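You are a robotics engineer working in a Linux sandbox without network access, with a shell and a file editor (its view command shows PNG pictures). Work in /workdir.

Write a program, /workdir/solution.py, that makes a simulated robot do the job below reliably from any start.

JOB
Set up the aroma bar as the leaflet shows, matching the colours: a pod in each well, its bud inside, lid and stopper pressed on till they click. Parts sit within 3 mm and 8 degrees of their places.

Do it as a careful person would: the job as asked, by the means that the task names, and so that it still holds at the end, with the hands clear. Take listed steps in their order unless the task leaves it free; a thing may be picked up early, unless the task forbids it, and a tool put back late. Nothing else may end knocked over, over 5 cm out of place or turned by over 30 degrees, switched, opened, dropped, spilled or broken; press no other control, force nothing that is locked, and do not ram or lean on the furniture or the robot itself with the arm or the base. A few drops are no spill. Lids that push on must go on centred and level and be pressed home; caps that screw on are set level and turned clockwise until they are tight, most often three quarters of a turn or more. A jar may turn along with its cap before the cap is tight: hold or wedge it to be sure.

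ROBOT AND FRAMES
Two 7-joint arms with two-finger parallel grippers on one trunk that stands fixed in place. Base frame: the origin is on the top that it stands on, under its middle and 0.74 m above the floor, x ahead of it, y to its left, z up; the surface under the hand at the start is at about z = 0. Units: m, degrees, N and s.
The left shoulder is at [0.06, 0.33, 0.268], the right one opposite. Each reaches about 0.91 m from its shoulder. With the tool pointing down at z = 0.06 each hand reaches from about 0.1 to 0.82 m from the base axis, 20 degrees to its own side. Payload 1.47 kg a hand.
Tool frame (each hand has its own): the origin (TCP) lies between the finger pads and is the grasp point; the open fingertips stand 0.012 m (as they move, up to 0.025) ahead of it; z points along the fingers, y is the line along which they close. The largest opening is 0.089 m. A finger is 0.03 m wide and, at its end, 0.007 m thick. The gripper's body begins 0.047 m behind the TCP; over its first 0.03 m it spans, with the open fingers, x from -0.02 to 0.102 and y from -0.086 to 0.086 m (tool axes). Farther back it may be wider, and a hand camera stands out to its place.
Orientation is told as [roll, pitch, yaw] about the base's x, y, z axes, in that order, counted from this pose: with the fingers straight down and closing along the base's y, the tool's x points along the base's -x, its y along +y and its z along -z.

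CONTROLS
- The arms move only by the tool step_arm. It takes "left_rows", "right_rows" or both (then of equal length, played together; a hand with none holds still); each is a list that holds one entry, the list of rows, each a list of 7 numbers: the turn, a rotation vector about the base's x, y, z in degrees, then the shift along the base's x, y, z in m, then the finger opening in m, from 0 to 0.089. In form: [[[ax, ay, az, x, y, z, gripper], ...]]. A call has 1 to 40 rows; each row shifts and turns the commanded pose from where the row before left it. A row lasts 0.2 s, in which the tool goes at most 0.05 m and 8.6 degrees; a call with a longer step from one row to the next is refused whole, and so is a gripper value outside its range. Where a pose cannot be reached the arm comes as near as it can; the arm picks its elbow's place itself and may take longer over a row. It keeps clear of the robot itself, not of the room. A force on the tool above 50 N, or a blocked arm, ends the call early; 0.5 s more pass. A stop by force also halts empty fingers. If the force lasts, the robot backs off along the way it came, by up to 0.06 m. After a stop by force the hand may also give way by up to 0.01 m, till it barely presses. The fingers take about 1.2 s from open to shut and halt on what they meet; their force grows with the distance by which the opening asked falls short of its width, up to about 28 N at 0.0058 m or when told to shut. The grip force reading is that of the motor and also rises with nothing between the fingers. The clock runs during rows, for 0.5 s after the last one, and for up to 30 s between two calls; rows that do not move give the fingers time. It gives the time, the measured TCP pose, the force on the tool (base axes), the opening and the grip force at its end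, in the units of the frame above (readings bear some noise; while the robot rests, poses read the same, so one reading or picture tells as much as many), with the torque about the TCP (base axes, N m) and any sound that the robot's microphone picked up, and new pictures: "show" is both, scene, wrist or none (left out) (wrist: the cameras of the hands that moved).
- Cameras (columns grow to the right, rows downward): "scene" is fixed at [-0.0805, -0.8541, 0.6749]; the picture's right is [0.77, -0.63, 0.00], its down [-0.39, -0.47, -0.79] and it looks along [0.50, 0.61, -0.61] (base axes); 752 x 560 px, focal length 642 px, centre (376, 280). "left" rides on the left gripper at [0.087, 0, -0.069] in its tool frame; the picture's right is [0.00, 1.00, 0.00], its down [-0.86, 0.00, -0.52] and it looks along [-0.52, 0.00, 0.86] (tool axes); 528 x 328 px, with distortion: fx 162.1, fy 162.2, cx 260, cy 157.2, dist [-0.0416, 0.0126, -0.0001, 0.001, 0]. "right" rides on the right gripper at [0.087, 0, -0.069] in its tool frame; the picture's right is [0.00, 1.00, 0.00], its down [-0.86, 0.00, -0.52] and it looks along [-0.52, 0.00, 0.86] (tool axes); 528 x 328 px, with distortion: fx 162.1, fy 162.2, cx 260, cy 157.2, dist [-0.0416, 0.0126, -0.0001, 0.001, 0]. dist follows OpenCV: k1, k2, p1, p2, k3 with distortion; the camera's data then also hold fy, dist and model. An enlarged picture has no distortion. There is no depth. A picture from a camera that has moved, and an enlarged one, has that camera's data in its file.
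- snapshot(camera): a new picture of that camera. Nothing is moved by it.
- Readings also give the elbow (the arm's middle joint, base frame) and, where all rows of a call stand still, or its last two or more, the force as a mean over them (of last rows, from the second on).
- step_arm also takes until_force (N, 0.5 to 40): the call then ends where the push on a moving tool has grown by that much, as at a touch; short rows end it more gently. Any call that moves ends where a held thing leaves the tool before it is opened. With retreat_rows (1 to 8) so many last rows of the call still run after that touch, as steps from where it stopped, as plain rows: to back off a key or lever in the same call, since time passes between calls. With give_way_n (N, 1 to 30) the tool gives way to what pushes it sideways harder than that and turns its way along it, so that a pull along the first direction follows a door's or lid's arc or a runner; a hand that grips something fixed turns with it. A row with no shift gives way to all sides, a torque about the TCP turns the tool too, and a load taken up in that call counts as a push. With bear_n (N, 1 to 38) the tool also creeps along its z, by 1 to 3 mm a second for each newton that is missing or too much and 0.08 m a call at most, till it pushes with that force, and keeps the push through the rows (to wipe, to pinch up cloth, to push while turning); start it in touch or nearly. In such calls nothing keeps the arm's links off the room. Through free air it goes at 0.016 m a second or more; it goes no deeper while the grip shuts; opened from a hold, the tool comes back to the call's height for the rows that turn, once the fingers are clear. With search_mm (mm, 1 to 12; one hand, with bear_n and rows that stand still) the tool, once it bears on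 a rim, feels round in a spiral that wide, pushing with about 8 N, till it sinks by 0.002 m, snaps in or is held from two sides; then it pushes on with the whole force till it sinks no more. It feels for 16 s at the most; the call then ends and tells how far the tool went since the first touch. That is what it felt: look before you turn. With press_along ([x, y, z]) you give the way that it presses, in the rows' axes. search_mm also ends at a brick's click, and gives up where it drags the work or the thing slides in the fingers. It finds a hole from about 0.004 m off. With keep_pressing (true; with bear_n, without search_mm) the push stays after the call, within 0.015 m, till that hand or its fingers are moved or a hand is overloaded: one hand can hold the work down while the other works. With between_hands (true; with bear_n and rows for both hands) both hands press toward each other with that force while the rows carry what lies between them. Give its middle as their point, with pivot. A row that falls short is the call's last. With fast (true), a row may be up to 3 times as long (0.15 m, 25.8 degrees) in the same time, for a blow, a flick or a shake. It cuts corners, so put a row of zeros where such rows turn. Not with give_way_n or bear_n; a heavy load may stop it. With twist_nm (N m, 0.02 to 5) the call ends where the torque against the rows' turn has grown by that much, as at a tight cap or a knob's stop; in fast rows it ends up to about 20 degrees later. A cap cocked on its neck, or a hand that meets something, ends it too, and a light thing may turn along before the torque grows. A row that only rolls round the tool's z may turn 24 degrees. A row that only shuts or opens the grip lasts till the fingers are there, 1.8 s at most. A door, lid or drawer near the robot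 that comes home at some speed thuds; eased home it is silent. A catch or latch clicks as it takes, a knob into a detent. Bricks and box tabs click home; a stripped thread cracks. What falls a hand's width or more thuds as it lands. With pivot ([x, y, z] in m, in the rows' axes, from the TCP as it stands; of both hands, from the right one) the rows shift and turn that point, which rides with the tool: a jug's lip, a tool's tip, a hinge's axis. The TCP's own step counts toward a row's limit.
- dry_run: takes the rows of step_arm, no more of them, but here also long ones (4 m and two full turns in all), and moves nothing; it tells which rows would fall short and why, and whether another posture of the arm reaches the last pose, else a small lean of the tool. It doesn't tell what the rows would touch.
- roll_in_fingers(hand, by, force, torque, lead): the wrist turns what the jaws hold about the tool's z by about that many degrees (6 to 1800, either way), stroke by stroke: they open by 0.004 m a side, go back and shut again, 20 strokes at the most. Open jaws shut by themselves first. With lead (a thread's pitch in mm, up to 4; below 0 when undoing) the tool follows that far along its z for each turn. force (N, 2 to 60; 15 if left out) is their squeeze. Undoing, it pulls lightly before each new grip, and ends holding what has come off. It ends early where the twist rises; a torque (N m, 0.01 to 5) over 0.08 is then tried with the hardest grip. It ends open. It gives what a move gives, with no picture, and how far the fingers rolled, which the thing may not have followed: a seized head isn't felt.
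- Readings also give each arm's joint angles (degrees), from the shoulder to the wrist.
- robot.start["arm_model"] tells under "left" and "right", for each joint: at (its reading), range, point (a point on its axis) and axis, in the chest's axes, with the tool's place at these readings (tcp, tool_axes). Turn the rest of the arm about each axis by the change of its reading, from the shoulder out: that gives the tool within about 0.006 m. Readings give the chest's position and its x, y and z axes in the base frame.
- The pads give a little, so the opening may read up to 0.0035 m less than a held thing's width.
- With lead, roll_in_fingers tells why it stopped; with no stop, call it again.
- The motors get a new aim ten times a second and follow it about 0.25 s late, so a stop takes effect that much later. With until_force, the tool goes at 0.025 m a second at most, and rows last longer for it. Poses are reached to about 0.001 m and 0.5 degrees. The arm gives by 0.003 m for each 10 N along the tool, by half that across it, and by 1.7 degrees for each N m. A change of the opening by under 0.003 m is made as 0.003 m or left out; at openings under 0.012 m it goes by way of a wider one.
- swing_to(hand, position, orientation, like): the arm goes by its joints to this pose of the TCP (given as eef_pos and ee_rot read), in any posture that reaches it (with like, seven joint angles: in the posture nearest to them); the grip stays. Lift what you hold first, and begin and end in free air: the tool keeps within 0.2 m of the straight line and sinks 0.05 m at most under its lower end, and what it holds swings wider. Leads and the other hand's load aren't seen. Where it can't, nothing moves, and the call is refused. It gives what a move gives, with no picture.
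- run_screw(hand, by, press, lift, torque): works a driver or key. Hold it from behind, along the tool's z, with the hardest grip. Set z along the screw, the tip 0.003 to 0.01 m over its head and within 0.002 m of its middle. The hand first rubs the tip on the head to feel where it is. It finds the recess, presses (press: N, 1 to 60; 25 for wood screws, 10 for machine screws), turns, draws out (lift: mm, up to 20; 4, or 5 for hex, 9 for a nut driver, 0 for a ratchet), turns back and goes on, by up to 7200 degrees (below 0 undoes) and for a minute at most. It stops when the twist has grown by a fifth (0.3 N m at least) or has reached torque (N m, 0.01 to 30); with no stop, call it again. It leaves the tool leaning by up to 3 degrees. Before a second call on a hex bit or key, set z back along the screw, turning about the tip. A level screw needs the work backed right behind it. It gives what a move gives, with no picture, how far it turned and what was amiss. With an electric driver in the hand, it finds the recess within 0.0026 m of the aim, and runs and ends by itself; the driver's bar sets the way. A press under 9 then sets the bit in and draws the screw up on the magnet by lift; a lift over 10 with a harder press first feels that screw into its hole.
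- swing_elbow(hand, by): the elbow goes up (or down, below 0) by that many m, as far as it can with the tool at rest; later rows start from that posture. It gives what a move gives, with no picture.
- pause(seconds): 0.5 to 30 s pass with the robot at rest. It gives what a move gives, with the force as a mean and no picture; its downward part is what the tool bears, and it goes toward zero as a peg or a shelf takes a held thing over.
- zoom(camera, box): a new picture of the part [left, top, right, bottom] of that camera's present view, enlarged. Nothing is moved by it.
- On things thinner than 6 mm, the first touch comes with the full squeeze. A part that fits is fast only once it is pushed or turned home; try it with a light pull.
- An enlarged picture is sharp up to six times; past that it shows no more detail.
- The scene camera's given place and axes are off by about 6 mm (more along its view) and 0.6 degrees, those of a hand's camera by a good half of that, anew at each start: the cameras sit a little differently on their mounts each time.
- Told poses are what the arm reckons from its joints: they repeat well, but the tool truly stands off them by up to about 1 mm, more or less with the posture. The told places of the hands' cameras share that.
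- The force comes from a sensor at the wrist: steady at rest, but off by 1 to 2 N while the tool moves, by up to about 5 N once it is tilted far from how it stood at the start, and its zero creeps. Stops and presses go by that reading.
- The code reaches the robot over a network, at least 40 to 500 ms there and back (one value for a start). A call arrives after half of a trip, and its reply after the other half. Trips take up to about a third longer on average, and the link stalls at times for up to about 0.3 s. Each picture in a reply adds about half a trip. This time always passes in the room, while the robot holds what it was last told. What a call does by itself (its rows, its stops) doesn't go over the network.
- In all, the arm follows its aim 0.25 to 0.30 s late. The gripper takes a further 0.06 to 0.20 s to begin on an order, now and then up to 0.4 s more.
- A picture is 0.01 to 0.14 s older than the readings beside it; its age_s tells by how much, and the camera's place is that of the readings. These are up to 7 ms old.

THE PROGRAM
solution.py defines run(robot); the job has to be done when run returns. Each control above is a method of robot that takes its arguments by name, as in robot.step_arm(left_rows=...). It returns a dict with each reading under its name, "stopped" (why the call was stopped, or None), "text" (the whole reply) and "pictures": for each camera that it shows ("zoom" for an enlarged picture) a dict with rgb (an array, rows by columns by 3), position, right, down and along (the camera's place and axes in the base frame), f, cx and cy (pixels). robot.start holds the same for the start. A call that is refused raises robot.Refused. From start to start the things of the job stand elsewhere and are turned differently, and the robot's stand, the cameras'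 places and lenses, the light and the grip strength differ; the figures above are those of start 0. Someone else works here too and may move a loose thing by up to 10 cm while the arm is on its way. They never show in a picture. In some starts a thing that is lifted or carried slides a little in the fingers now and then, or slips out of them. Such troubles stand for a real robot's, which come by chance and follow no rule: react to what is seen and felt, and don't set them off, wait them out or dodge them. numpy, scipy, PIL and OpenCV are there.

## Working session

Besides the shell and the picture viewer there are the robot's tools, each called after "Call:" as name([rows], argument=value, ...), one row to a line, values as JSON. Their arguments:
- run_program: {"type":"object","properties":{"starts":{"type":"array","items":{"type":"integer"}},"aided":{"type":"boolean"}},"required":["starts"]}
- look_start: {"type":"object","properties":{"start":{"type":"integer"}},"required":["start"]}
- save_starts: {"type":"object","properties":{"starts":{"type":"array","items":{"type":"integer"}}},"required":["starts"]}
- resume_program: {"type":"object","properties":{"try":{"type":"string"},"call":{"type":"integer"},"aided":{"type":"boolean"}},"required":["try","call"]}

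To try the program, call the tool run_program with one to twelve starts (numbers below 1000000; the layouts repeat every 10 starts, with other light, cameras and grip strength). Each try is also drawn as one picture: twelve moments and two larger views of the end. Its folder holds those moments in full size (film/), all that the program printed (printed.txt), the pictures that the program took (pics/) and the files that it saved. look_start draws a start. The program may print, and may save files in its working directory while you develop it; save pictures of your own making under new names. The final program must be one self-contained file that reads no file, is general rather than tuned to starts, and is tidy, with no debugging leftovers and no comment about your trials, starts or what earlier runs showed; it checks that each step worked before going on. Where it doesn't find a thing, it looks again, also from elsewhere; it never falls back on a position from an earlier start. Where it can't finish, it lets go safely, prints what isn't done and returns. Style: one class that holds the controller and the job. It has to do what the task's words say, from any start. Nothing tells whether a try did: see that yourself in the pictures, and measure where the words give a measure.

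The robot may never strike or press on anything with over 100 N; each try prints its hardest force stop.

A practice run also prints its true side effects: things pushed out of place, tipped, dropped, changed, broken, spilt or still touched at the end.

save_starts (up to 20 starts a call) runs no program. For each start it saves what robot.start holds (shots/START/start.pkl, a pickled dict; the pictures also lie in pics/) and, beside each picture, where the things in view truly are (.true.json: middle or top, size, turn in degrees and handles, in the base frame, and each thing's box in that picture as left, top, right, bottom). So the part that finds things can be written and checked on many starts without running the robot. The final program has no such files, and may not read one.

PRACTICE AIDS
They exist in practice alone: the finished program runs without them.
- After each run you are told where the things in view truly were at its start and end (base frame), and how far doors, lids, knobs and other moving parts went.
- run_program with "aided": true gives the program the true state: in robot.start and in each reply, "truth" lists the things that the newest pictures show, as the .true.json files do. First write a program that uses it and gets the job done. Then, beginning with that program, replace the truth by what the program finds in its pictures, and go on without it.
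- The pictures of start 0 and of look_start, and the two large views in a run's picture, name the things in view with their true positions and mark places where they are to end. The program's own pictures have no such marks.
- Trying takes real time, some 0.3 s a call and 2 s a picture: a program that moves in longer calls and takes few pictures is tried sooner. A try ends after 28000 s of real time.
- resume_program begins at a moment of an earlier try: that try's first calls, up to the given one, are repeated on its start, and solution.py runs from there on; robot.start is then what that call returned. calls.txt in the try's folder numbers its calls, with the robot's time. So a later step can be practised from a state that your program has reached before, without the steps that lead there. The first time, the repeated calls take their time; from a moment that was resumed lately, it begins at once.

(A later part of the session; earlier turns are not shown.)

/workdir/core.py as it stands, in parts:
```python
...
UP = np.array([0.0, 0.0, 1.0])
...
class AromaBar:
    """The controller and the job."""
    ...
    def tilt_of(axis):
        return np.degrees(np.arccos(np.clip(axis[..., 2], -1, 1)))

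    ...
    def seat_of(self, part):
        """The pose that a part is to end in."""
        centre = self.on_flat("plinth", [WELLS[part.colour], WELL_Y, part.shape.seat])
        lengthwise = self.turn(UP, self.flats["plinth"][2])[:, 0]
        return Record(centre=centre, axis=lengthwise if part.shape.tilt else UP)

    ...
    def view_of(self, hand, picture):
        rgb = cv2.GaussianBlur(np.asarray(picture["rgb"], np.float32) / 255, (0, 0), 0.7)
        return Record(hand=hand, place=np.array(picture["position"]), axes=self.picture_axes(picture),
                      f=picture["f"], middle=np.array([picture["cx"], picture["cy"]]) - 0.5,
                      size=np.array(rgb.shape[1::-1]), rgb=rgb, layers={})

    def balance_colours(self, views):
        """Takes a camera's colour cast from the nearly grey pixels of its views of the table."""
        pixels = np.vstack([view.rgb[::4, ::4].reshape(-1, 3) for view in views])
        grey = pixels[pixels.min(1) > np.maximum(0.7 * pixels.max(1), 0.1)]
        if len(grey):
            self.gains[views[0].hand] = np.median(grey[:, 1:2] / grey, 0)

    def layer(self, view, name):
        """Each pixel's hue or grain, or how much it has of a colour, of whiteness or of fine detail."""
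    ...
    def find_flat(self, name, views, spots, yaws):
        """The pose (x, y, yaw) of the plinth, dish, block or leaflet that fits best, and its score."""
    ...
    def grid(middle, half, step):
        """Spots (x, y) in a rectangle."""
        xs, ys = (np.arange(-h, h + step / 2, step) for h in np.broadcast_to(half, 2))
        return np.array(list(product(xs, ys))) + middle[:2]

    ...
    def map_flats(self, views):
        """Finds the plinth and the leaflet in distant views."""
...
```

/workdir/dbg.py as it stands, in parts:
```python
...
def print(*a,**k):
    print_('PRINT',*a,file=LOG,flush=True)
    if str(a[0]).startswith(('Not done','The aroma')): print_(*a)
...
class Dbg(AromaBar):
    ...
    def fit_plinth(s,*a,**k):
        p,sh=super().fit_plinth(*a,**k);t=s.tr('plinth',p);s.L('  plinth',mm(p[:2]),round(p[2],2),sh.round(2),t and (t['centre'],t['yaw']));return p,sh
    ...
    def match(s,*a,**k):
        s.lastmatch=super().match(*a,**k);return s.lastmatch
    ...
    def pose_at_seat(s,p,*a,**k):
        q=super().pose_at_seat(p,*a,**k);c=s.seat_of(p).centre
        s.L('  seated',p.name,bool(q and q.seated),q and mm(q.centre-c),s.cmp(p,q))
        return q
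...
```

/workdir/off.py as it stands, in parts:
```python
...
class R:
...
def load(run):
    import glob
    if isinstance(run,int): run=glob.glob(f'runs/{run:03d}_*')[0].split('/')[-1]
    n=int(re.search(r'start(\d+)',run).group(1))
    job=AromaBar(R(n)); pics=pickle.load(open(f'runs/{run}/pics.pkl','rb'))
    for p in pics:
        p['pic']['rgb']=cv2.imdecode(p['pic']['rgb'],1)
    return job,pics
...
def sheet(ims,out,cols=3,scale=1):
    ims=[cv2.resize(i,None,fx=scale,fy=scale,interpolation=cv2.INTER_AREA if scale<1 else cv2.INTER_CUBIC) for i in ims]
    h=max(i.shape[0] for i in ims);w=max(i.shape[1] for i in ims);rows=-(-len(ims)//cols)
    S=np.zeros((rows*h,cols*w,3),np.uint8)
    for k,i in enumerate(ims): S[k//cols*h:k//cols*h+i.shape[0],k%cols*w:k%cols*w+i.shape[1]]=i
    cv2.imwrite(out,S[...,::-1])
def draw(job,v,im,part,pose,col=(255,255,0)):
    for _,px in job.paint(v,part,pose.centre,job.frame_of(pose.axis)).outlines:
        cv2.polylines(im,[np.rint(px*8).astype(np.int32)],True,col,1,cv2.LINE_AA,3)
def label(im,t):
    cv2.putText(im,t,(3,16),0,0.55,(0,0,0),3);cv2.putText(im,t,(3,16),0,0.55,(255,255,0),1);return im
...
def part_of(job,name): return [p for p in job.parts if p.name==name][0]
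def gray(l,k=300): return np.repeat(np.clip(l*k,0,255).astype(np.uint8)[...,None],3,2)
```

View /workdir/runs/039_start108/film.png

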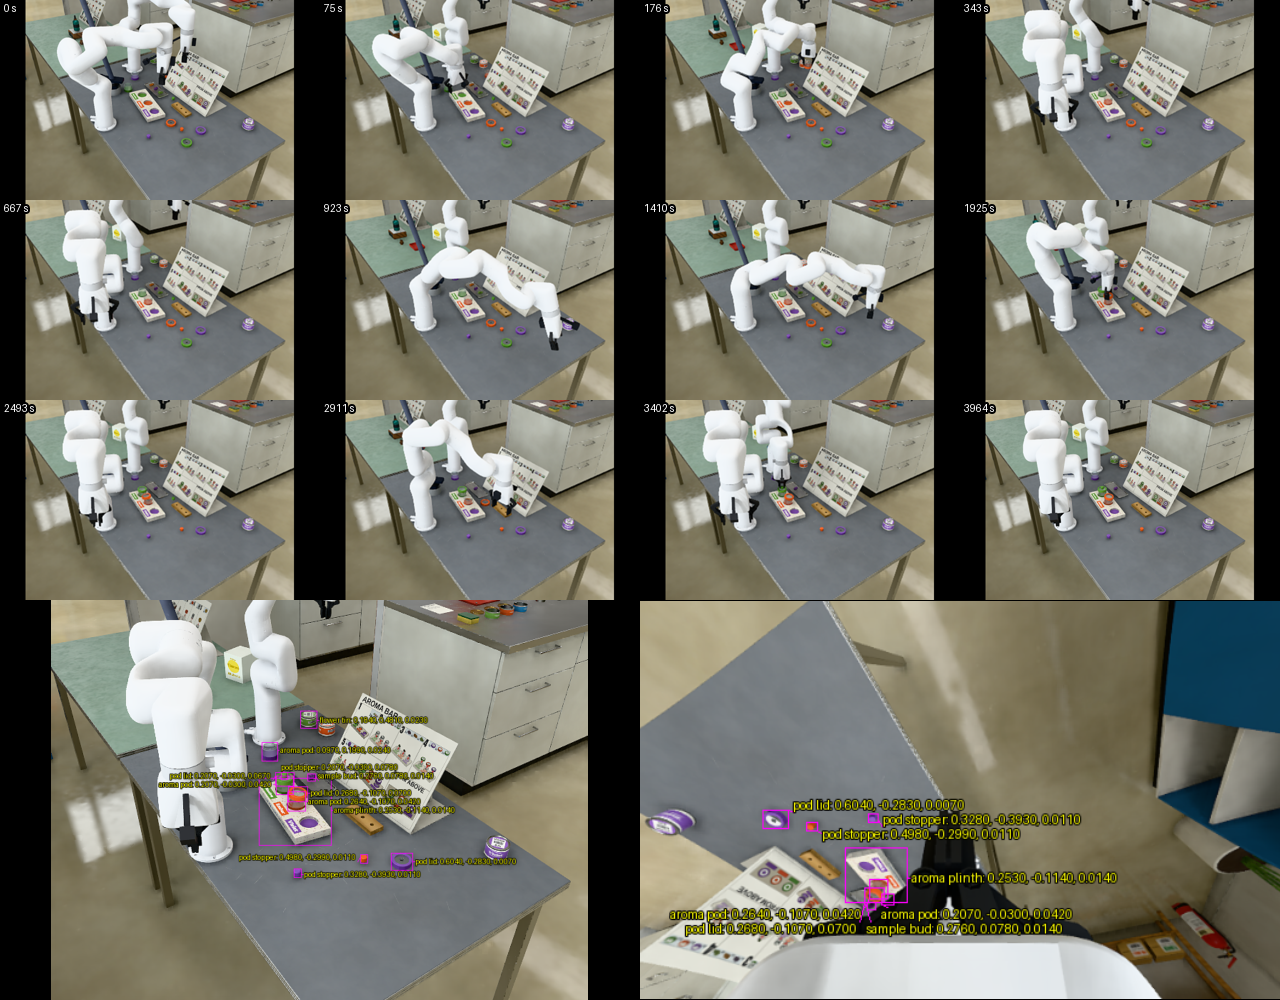

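```bash
cd /workdir && cat core.py dbg.py > solution.py && ls runs/039_start108/pics | sed -n 5,30p | tr '\n' ' '; cat runs/039_start108/pics/$(ls runs/039_start108/pics | grep zoom.json | head -1)
```

```text
000_scene.json 000_scene.png 009_zoom.json 009_zoom.png 011_zoom.json 011_zoom.png 013_zoom.json 013_zoom.png 016_zoom.json 016_zoom.png 018_zoom.json 018_zoom.png 020_zoom.json 020_zoom.png 023_zoom.json 023_zoom.png 030_zoom.json 030_zoom.png 033_zoom.json 033_zoom.png 035_zoom.json 035_zoom.png 037_zoom.json 037_zoom.png 039_zoom.json 039_zoom.png {"position": [0.1384, -0.1083, 0.4505], "right": [-0.9844, -0.1757, 0.0022], "down": [-0.1495, 0.8437, 0.5156], "along": [-0.0924, 0.5073, -0.8568], "f": 235.0, "cx": 258.8, "cy": 235.3, "age_s": 0.031}
```

Call:
run_program(starts=[104,108], aided=true)

```text
start 104: the program ran to its end; ended at 710 s after 482 calls; force stops 0; side effects: none; picture: runs/040_start104/film.png
truly, at the start (base frame, m): aroma plinth middle [0.307, -0.314, 0.014], turned 28.0 degrees; aroma pod middle [0.194, -0.021, 0.024], turned 56.0 degrees; sample bud middle [0.404, -0.075, 0.014], turned 28.0 degrees; aroma pod middle [0.188, -0.194, 0.024], turned 175.0 degrees; sample bud middle [0.333, 0.015, 0.014], turned 40.0 degrees; aroma pod middle [0.28, 0.126, 0.024], turned -60.0 degrees; sample bud middle [0.369, -0.03, 0.014], turned 52.0 degrees; pod lid middle [0.72, -0.304, 0.007], turned -152.0 degrees; pod stopper middle [0.461, -0.192, 0.011], turned -30.0 degrees; pod lid middle [0.491, -0.37, 0.007], turned -45.0 degrees; pod stopper middle [0.522, -0.249, 0.011], turned -173.0 degrees; pod lid middle [0.627, -0.387, 0.007], turned -25.0 degrees; pod stopper middle [0.562, -0.358, 0.011],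 turned -73.0 degrees; leaflet middle [0.596, 0.024, 0.133], turned -49.0 degrees; sample dish middle [0.368, -0.03, 0.006], turned -52.0 degrees; stopper block middle [0.544, -0.184, 0.008], turned -45.0 degrees
truly, at the end (base frame, m): aroma plinth middle [0.307, -0.314, 0.014], turned 28.0 degrees; aroma pod middle [0.218, -0.348, 0.042], turned -63.0 degrees; sample bud middle [0.218, -0.347, 0.044], turned -46.0 degrees; aroma pod middle [0.302, -0.304, 0.042], turned 173.0 degrees; sample bud middle [0.303, -0.297, 0.044], turned -8.0 degrees; aroma pod middle [0.386, -0.259, 0.042], turned -59.0 degrees; sample bud middle [0.39, -0.261, 0.044], turned 15.0 degrees; pod lid middle [0.218, -0.348, 0.067], turned -77.0 degrees; pod stopper middle [0.218, -0.348, 0.078], turned -44.0 degrees; pod lid middle [0.302, -0.304, 0.067], turned -46.0 degrees; pod stopper middle [0.302, -0.304, 0.078], turned 157.0 degrees; pod lid middle [0.386, -0.259, 0.067], turned -69.0 degrees; pod stopper middle [0.386, -0.259, 0.078], turned -89.0 degrees; vape box middle [0.007, 0.658, 0.011], turned -11.0 degrees
The aroma bar is set up.

start 108: the program ran to its end; ended at 680 s after 495 calls; force stops 0; side effects: none; picture: runs/040_start108/film.png
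truly, at the start (base frame, m): aroma plinth middle [0.253, -0.114, 0.014], turned -54.0 degrees; aroma pod middle [0.092, 0.039, 0.024], turned -36.0 degrees; sample bud middle [0.317, 0.035, 0.014], turned 33.0 degrees; aroma pod middle [0.331, 0.277, 0.024], turned 97.0 degrees; sample bud middle [0.239, 0.118, 0.014], turned 45.0 degrees; aroma pod middle [0.097, 0.199, 0.024], turned 148.0 degrees; sample bud middle [0.278, 0.077, 0.014], turned 57.0 degrees; pod lid middle [0.536, -0.396, 0.007], turned 159.0 degrees; pod stopper middle [0.409, -0.011, 0.011], turned 71.0 degrees; pod lid middle [0.43, -0.252, 0.007], turned -35.0 degrees; pod stopper middle [0.498, -0.299, 0.011], turned -12.0 degrees; pod lid middle [0.604, -0.283, 0.007], turned 139.0 degrees; pod stopper middle [0.328, -0.393, 0.011], turned 162.0 degrees; leaflet middle [0.534, 0.062, 0.133], turned -43.0 degrees; stopper block middle [0.474, -0.113, 0.008], turned -45.0 degrees; sample dish middle [0.277, 0.076, 0.006], turned -47.0 degrees
truly, at the end (base frame, m): aroma plinth middle [0.253, -0.114, 0.014], turned -54.0 degrees; aroma pod middle [0.207, -0.029, 0.042], turned -35.0 degrees; sample bud middle [0.209, -0.029, 0.044], turned 19.0 degrees; aroma pod middle [0.263, -0.106, 0.042], turned -7.0 degrees; aroma pod middle [0.319, -0.184, 0.042], turned -107.0 degrees; sample bud middle [0.321, -0.189, 0.044], turned 6.0 degrees; pod lid middle [0.207, -0.029, 0.067], turned 174.0 degrees; pod stopper middle [0.207, -0.029, 0.078], turned 71.0 degrees; pod lid middle [0.263, -0.106, 0.067], turned -20.0 degrees; pod stopper middle [0.263, -0.106, 0.078], turned 19.0 degrees; pod lid middle [0.319, -0.184, 0.067], turned -161.0 degrees; pod stopper middle [0.319, -0.184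, 0.078], turned -168.0 degrees; flower tin middle [0.184, 0.481, 0.023], turned -80.0 degrees
The aroma bar is set up.
```

```bash
cd /workdir && cat > raw.py <<'E'
from off import *
import json,glob
def rawload(run):
    n=int(re.search(r'start(\d+)',run).group(1));job=AromaBar(R(n));out=[]
    calls=[l.split() for l in open(f'runs/{run}/calls.txt') if l.split()[-1]=='zoom']
    fs=sorted(glob.glob(f'runs/{run}/pics/*_zoom.json'),key=lambda f:int(f.split('/')[-1].split('_')[0]))
    for k,(f,c) in enumerate(zip(fs,calls)):
        p=json.load(open(f));p['rgb']=cv2.imread(f[:-4]+'png')[...,::-1].copy();out.append(dict(k=k,n=int(c[0]),t=float(c[1]),pic=p))
    return job,out
if __name__=='__main__':
    job,pics=rawload(sys.argv[1]);a,b=int(sys.argv[2]),int(sys.argv[3])
    sheet([label(p['pic']['rgb'].copy(),f"{p['k']} n{p['n']} {p['t']:.0f}s") for p in pics[a:b]],'v/o.png',int(sys.argv[4]),float(sys.argv[5]))
E
python3 raw.py 039_start108 12 52 5 0.6; grep -E "calib|plinth" runs/040_start108/log.txt | head -12
```

```text
[48 68s]   plinth [253.3, -113.5] 306.22 [0.95 0.93 0.89 0.9 ] ([0.253, -0.114, 0.014], -54.0)
[48 68s] calib right [3.7, 1.0, -1.4] [-0.29  0.32  0.12]
[48 68s] survey cpu 12.1 {'plinth': [0.253, -0.113, 306.225], 'leaflet': [0.471, -0.001, -42.1], 'block': [0.472, -0.113, 132.6], 'dish': [0.275, 0.077, 131.95]} [[0.18, 0.48], [0.27, 0.44], [0.86, -0.19]]
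[64 101s]   plinth [253.5, -112.3] 305.84 [0.67] ([0.253, -0.114, 0.014], -54.0)
[94 144s]   plinth [253.2, -113.4] 305.95 [0.44] ([0.253, -0.114, 0.014], -54.0)
[124 188s]   plinth [252.7, -113.7] 306.24 [0.97 0.96 0.96 0.95] ([0.253, -0.114, 0.014], -54.0)
[124 188s] calib left [2.5, -6.4, 2.1] [ 0.03 -0.16 -0.13]
[142 221s]   plinth [251.6, -113.7] 306.62 [0.74] ([0.253, -0.114, 0.014], -54.0)
[176 268s]   plinth [253.1, -113.6] 306.41 [0.85] ([0.253, -0.114, 0.014], -54.0)
[179 275s]   plinth [252.9, -113.9] 306.4 [0.71] ([0.253, -0.114, 0.014], -54.0)
[205 309s]   plinth [252.6, -113.8] 306.52 [0.68] ([0.253, -0.114, 0.014], -54.0)
[208 316s]   plinth [252.6, -114.3] 306.48 [0.6] ([0.253, -0.114, 0.014], -54.0)
```

View /workdir/v/o.png

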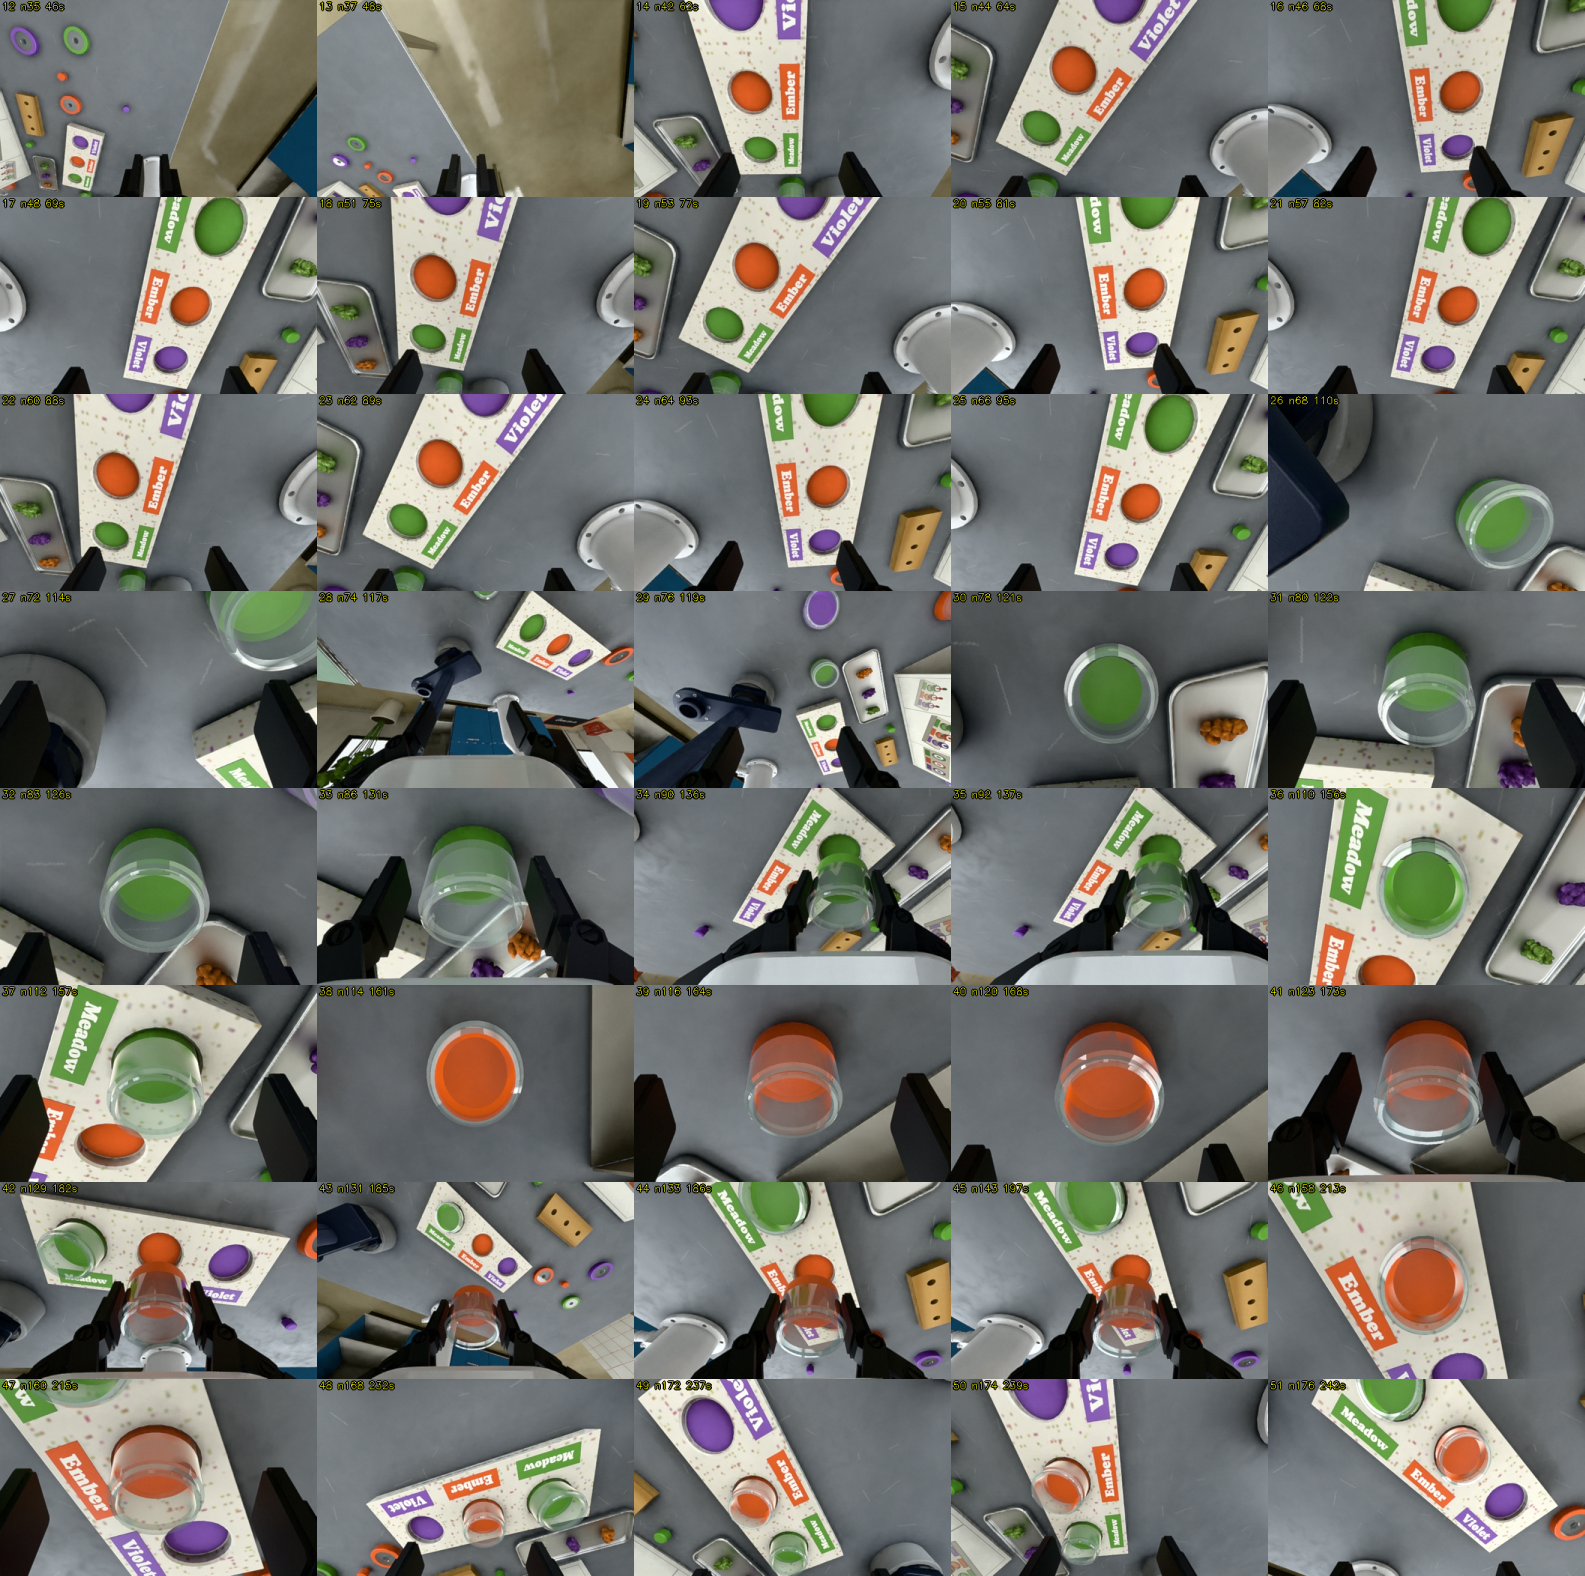

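```bash
cd /workdir && export OMP_NUM_THREADS=1 OPENBLAS_NUM_THREADS=1 && cat > t1.py <<'E'
from raw import *
job,pics=rawload('039_start108')
V=lambda k,h: job.view_of(h,pics[k]['pic'])
vl=[V(k,'left') for k in range(7)];vr=[V(k,'right') for k in range(7,14)]
job.balance_colours(vl[:3]);job.balance_colours(vr[:3]);print(job.gains)
job.map_flats(vl+vr);print(job.flats)
for h,k0 in (('right',14),('right',18),('right',22),('left',48),('left',52)):
    job.hand=h
    views=[V(k,h) for k in range(k0,k0+4)]
    old=job.flats['plinth']
    job.mount_error[h]=np.zeros(6)
    pose,sc=job.find_flat("plinth", views[-1:], job.grid(old, 0.12, 0.01), old[2] + np.arange(-40, 41, 5))
    print(pose,sc)
    print(job.fit_plinth(views,pose,calibrate=True),mm(job.mount_error[h]))
    job.mount_error[h]=np.zeros(6)
    print('  from old',job.fit_plinth(views,old,calibrate=True),mm(job.mount_error[h]))
E
python3 t1.py;  python3 raw.py 039_start108 52 82 5 0.6
```

```text
{'left': array([1.034926 , 1.       , 1.0058048], dtype=float32), 'right': array([1.0474813 , 1.        , 0.97527087], dtype=float32)}
{'plinth': array([ 2.51624223e-01, -1.09631274e-01,  3.06100000e+02]), 'leaflet': array([ 4.680e-01, -3.000e-03, -4.275e+01])}
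[ 2.46624223e-01 -1.15631274e-01  3.06450000e+02] 0.8531995639298462
(array([ 2.45989522e-01, -1.19430880e-01,  3.05821123e+02]), array([0.26889   , 0.25092069, 0.76331973, 0.84094686])) [-3.7, 2.7, -4.1, 4.8, -1.1, 0.5]
  from old (array([ 2.53213152e-01, -1.13451810e-01,  3.06212089e+02]), array([0.94054713, 0.92184579, 0.88714004, 0.89401716])) [4.3, 0.2, -1.4, -8.6, 3.9, 1.3]
[ 2.47624223e-01 -1.15631274e-01  3.05500000e+02] 0.8531995639298462
(array([ 2.45402174e-01, -1.18056127e-01,  3.05997299e+02]), array([0.26407964, 0.23993276, 0.76853512, 0.83802046])) [-4.9, 1.9, -5.1, 6.0, 5.6, 1.7]
  from old (array([ 2.53353784e-01, -1.13424778e-01,  3.06243771e+02]), array([0.94040921, 0.92640329, 0.88789705, 0.89682202])) [5.2, 1.0, -1.1, -4.7, -0.8, -0.9]
[ 2.46624223e-01 -1.15631274e-01  3.06100000e+02] 0.8531995639298462
(array([ 2.45452533e-01, -1.18117237e-01,  3.06138552e+02]), array([0.2685213 , 0.22617441, 0.78159328, 0.86348621])) [-6.4, 1.1, -5.0, 1.5, 12.6, 3.1]
  from old (array([ 2.53307287e-01, -1.13392565e-01,  3.06306112e+02]), array([0.94134314, 0.92874335, 0.89072935, 0.89215865])) [3.6, 0.9, -1.4, -5.9, 7.1, 2.0]
[ 2.50624223e-01 -1.19631274e-01  3.06100000e+02] 0.8665907043143853
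(array([ 2.52871398e-01, -1.13945737e-01,  3.05964512e+02]), array([0.96007644, 0.96423258, 0.96698649, 0.94882993])) [2.7, -6.0, 2.2, 1.6, -4.5, 2.2]
  from old (array([ 2.52870528e-01, -1.13943881e-01,  3.05967046e+02]), array([0.96005459, 0.96423221, 0.96697786, 0.9488438 ])) [2.7, -6.0, 2.2, 1.6, -4.4, 2.2]
[ 2.48624223e-01 -1.19631274e-01  3.06800000e+02] 0.8665907043143853
(array([ 2.47567012e-01, -1.23452051e-01,  3.05975012e+02]), array([0.23806082, 0.24412628, 0.03128902, 0.93735776])) [-1.3, 0.4, 7.1, -8.4, -2.2, -0.4]
  from old (array([ 2.52916209e-01, -1.13814155e-01,  3.06073623e+02]), array([0.96065923, 0.96403187, 0.96707006, 0.94943372])) [2.4, -6.4, 2.3, 0.6, -2.6, 0.8]
```

View /workdir/v/o.png

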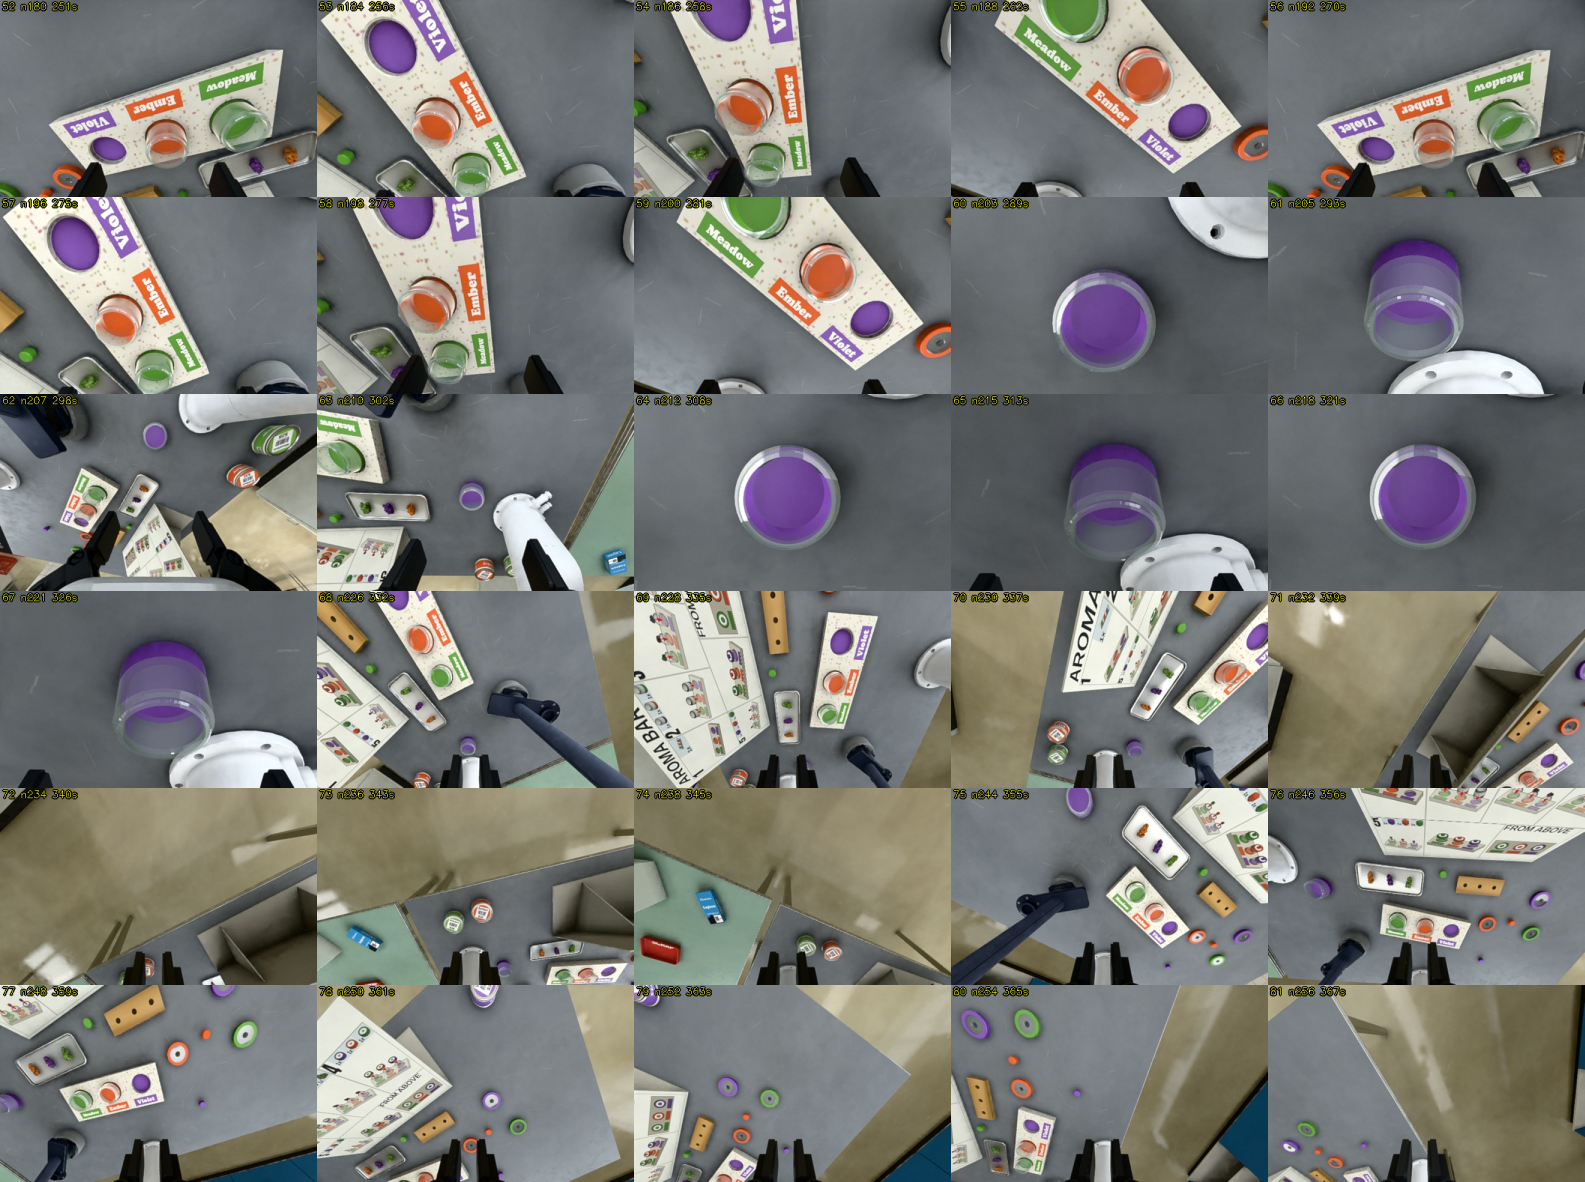

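```bash
cd /workdir && python3 raw.py 039_start104 14 64 5 0.6
```

```text
(no output)
```

View /workdir/v/o.png

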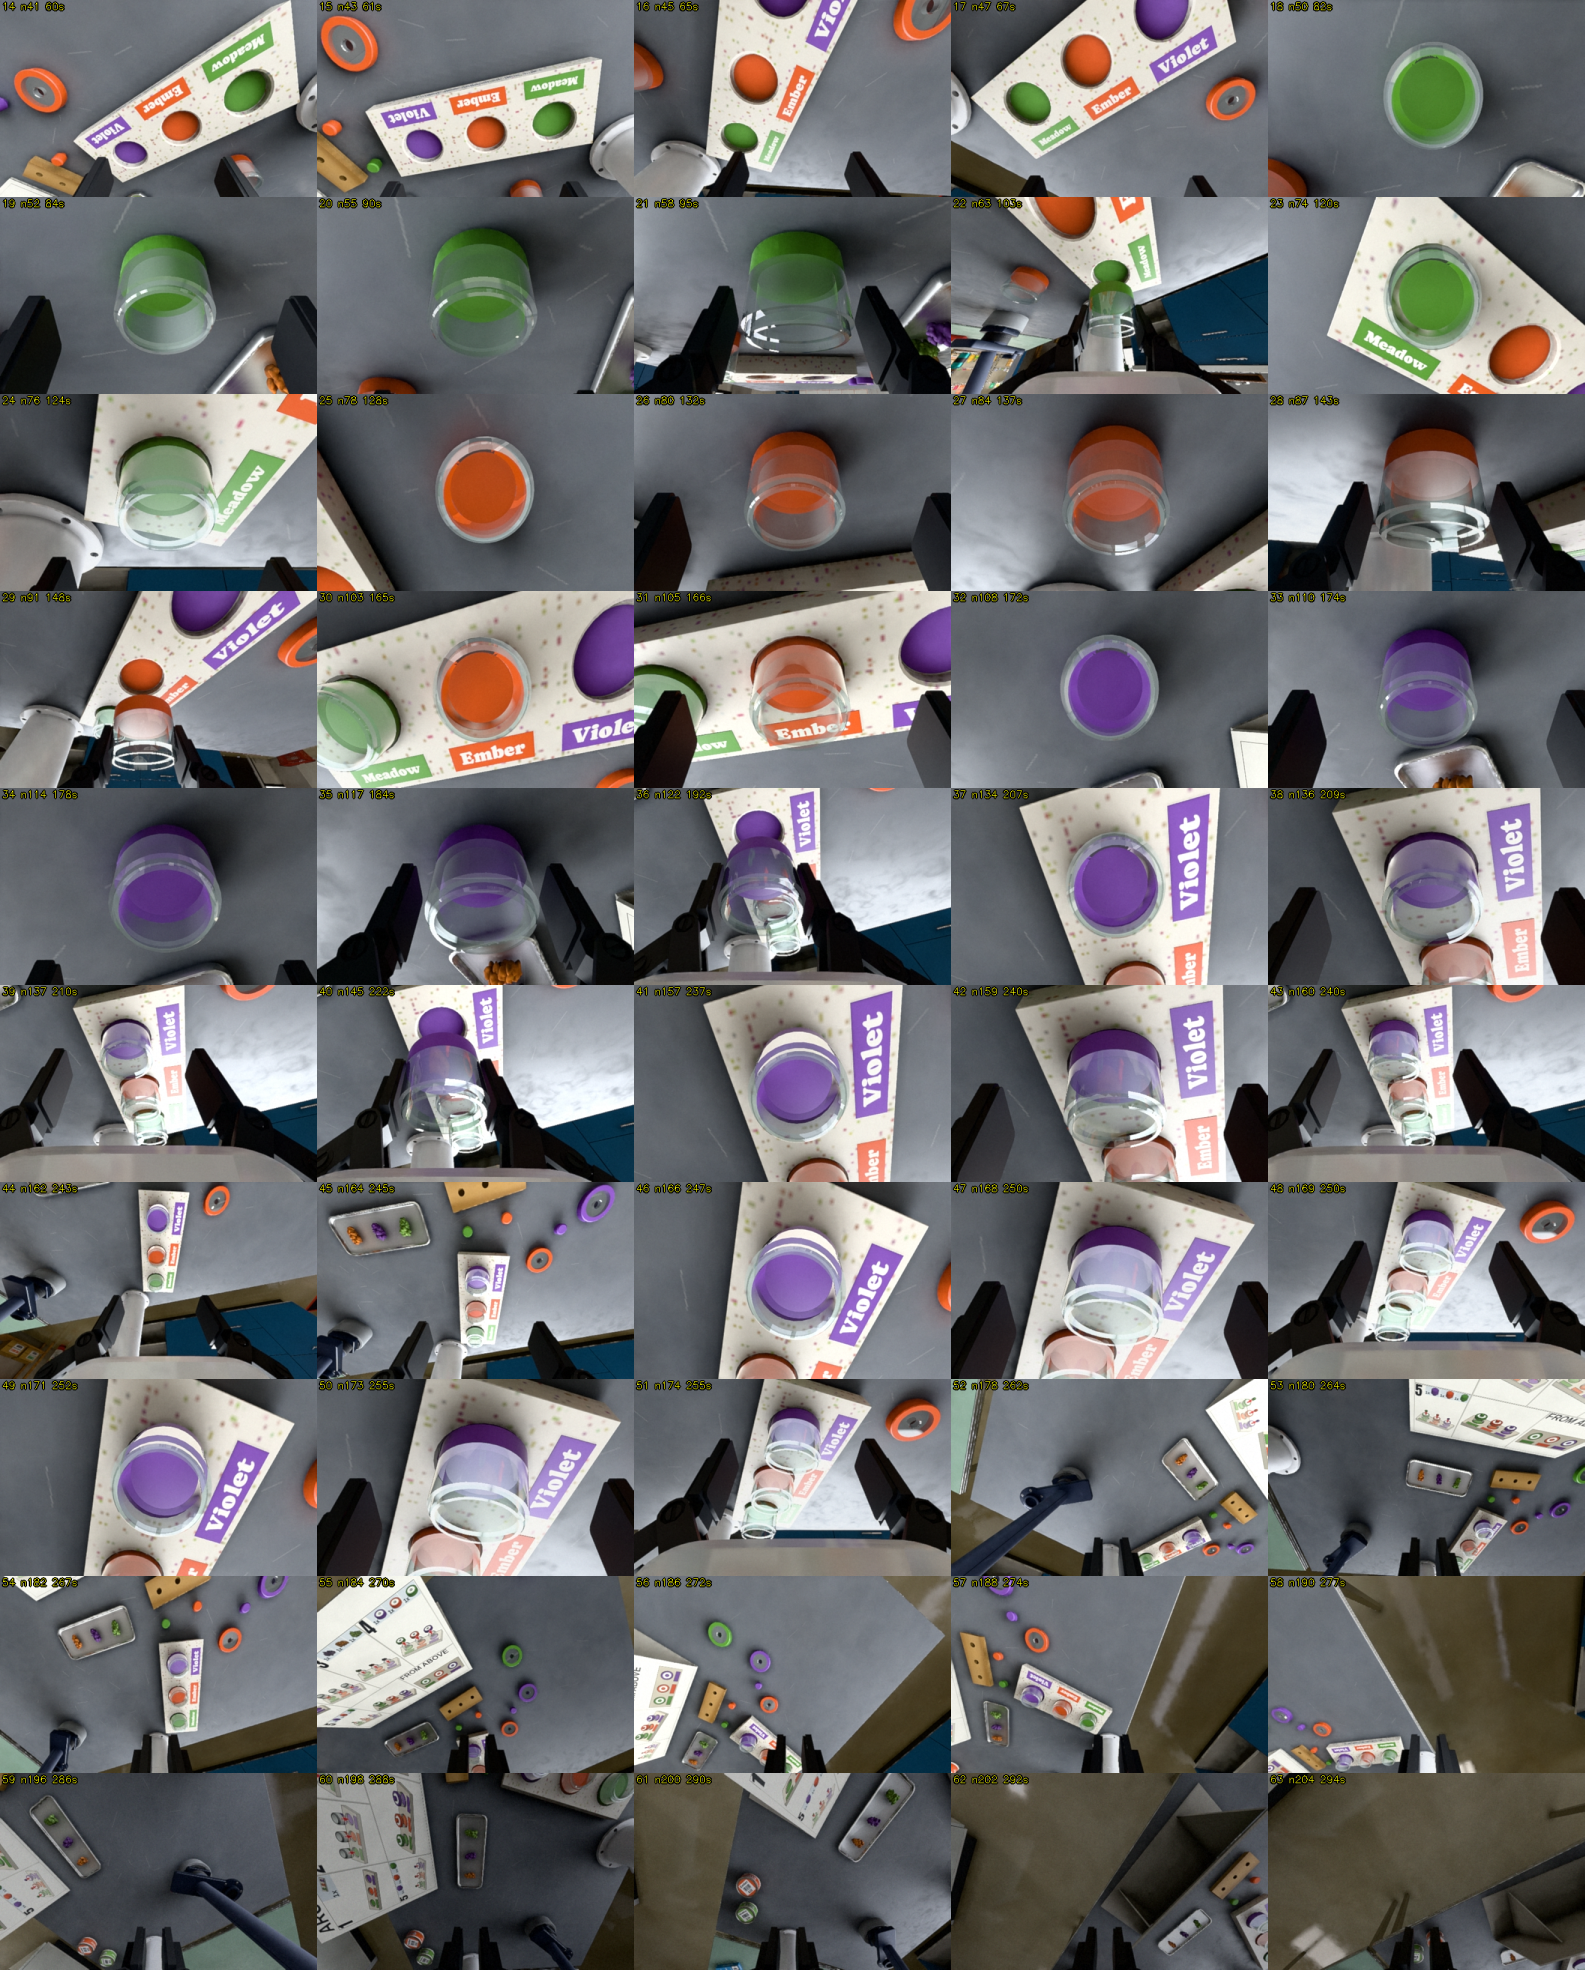

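```bash
cd /workdir && export OMP_NUM_THREADS=1 OPENBLAS_NUM_THREADS=1 && cat > t1.py <<'E'
from raw import *
job,pics=rawload('039_start104')
V=lambda k,h='right': job.view_of(h,pics[k]['pic'])
vl=[V(k,'left') for k in range(7)];vr=[V(k,'right') for k in range(7,14)]
job.balance_colours(vl[:3]);job.balance_colours(vr[:3])
job.map_flats(vl+vr);job.hand='right'
job.flats['plinth'],sh=job.fit_plinth([V(k) for k in range(14,18)],job.flats['plinth'],calibrate=True);print(sh,mm(job.mount_error['right']))
ims=[]
for name,k in (('green pod',23),('orange pod',30),('violet pod',37),('violet pod',41),('violet pod',46)):
    p=part_of(job,name);vs=[V(k),V(k+1)];seat=job.seat_of(p).centre
    q=job.match(p, vs, seat + 0.001 * UP, UP, (0.004, 0.004, 0.004, 20, 20, 0))
    r=job.match(p, vs, seat, UP, (0.001, 0.001, 0.000, 0, 0, 0))
    print(name,k,mm(q.centre-seat),job.tilt_of(q.axis).round(1),q.score.round(2),'| level',mm(r.centre-seat),r.score.round(2),job.pose_at_seat(p,vs))
    if k>35:
      for j,v in enumerate(vs):
        im=pics[k+j]['pic']['rgb'].copy();draw(job,v,im,p,q);ims+=[im,gray(job.layer(v,p.layer))]
sheet(ims,'v/o.png',4,0.8)
print(len(pics))
E
python3 t1.py; awk '{print $NF}' runs/039_start104/calls.txt | grep -n pause | head -3
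```

```text
[0.92040529 0.91850156 0.93991884 0.9290213 ] [-3.0, -1.3, 1.1, -2.9, 1.3, -0.6]
green pod 23 [1.1, -0.3, 0.9] 0.9 0.64 | level [0.9, -0.4, 0.0] 0.62 namespace(centre=array([ 0.21825204, -0.34866873,  0.04287091]), axis=array([0.01462565, 0.00636284, 0.99987279]), score=np.float64(0.6433012236007501), seated=np.True_)
orange pod 30 [0.7, 0.4, 0.2] 0.9 0.7 | level [0.6, 0.5, 0.0] 0.68 namespace(centre=array([ 0.30188017, -0.30370266,  0.0422375 ]), axis=array([-0.00927737,  0.01163396,  0.99988928]), score=np.float64(0.6982675482544128), seated=np.True_)
violet pod 37 [-2.1, -0.0, -4.4] 6.1 0.58 | level [0.6, 0.3, -0.0] 0.6 namespace(centre=array([ 0.38320583, -0.25992391,  0.0376305 ]), axis=array([0.10119295, 0.03120418, 0.99437734]), score=np.float64(0.5750462292018409), seated=np.False_)
violet pod 41 [-1.0, 0.9, -1.0] 4.8 0.41 | level [0.2, -0.3, 0.0] 0.39 None
violet pod 46 [-0.4, -0.9, 0.4] 4.2 0.4 | level [-0.3, -1.2, 0.0] 0.38 None
384
775:pause
776:pause
777:pause
```

View /workdir/v/o.png

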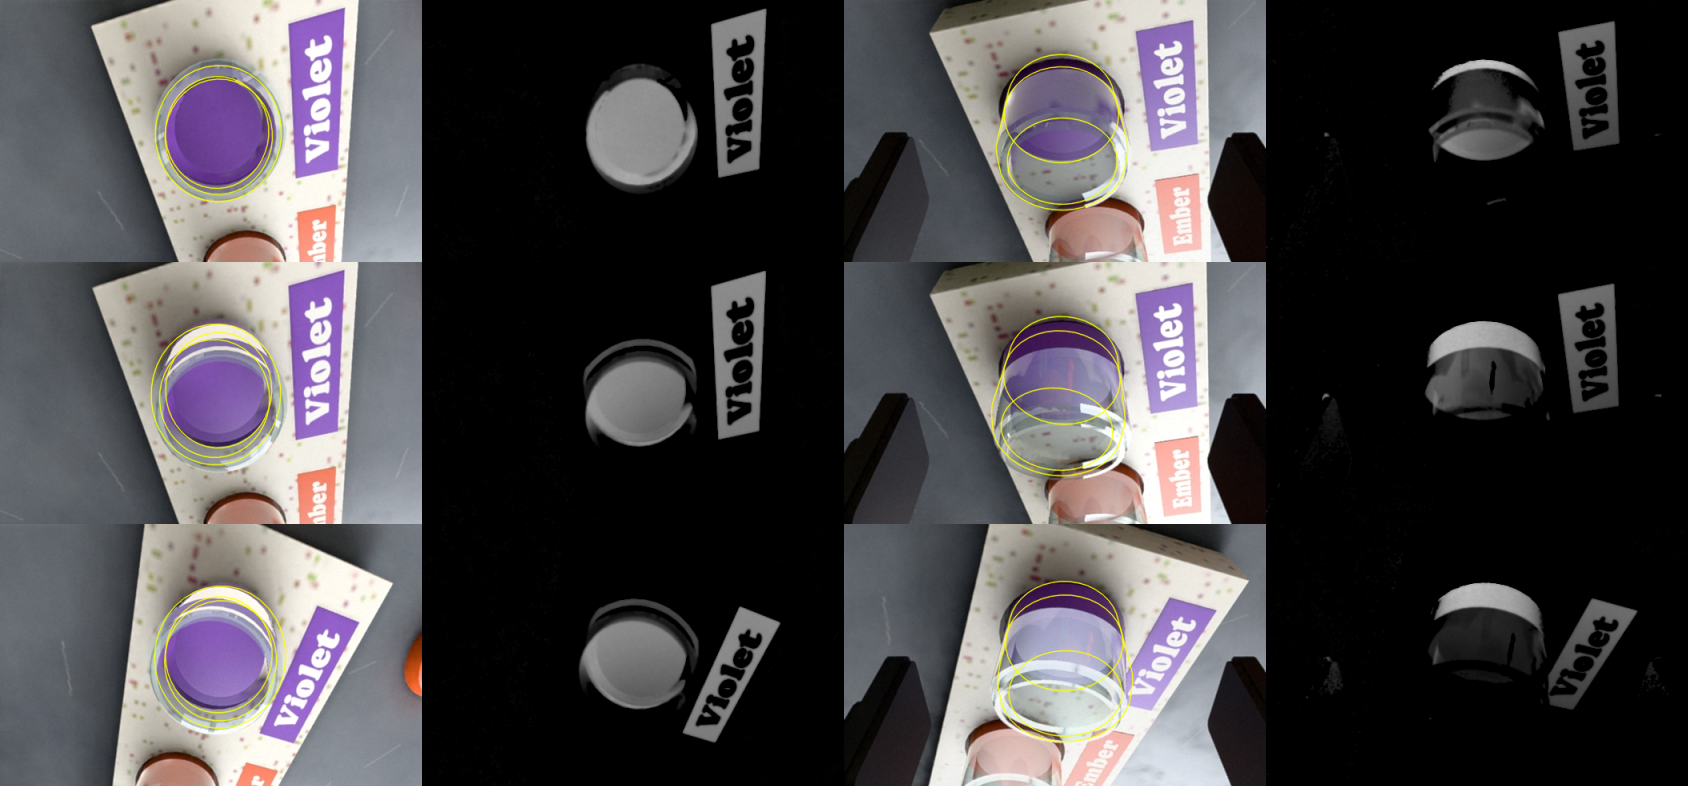

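```bash
cd /workdir && python3 - <<'E'
from raw import *
job,pics=rawload('039_start104')
sel=[p for p in pics if 770<p['n']<1020][:56]
sheet([label(p['pic']['rgb'][:,80:-80].copy(),f"{p['k']} n{p['n']}") for p in sel[:40]],'v/o.png',8,0.55)
E
sed -n 780,815p runs/039_start104/calls.txt | tr '\n' ';'; cat t_seat.py | head -40
```

```text
780 1112.3 s swing_to;781 1114.0 s swing_to;782 1114.2 s zoom;783 1116.0 s step_arm;784 1121.4 s step_arm;785 1121.5 s zoom;786 1123.0 s step_arm;787 1124.3 s step_arm;788 1126.8 s step_arm;789 1130.9 s swing_to;790 1131.0 s zoom;791 1132.4 s swing_to;792 1132.6 s zoom;793 1132.9 s zoom;794 1135.5 s step_arm;795 1139.2 s swing_to;796 1143.2 s step_arm;797 1144.7 s step_arm;798 1148.2 s step_arm;799 1149.7 s step_arm;800 1158.4 s step_arm;801 1159.7 s step_arm;802 1160.7 s step_arm;803 1163.7 s step_arm;804 1167.3 s swing_to;805 1167.5 s zoom;806 1168.8 s swing_to;807 1169.0 s zoom;808 1169.3 s zoom;809 1171.8 s step_arm;810 1176.0 s swing_to;811 1179.9 s step_arm;812 1181.5 s step_arm;813 1185.0 s step_arm;814 1186.5 s step_arm;815 1195.2 s step_arm;from off import *
import glob,collections
res=collections.defaultdict(list)
for r in sorted(glob.glob('runs/027_*')):
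    run=r.split('/')[-1];job,pics=load(run);prep(job,pics)
    for l in open(r+'/log.txt'):
        m=re.match(r'\[(\d+) \d+s\]\s+(seated|budtop) (\w+ \w+) (\S+)',l)
        if not m or m[4]=='False': continue
        n=int(m[1]);ns=[p['n'] for p in pics if p['n']<=n][-2:];sel,views=at(job,pics,*ns)
        have=part_of(job,m[3]);k=job.parts.index(have)
        for i,p in enumerate(job.parts): p.placed=i<k
        for kind in ('pod','lid','stopper'):
            part=part_of(job,have.colour+' '+kind)
            if job.parts.index(part)<k: continue
            have.placed=part is not have
            seat=job.seat_of(part)
            q=job.match(part,views,seat.centre+0.001*UP,UP,(0.004,0.004,0.004,20,20,0));o=q.centre-seat.centre
            res[have.kind,kind].append((q.score,np.hypot(*o[:2])*1000,o[2]*1000,job.tilt_of(q.axis),job.settle(part,views,q).score))
    sel=[p for p in pics if p['tag'][-1:]==['calibrate']][:4];sel,views=at(job,pics,*[p['n'] for p in sel])
    nx=[p for p in pics if p['n']>sel[-1]['n'] and p['hand']==sel[0]['hand']][0];at(job,pics,nx['n'])
    for p in job.parts: p.placed=False
    for part in job.parts[:3]:
        seat=job.seat_of(part)
        for vs in (views[:2],views[2:]):
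            if not vs: continue
            q=job.match(part,vs,seat.centre+0.001*UP,UP,(0.004,0.004,0.004,20,20,0));o=q.centre-seat.centre
            res['none','pod'].append((q.score,np.hypot(*o[:2])*1000,o[2]*1000,job.tilt_of(q.axis),job.settle(part,vs,q).score))
for k,v in res.items():
    v=np.array(v);print(k,len(v),'min',v.min(0).round(2),'med',np.median(v,0).round(2),'max',v.max(0).round(2))
```

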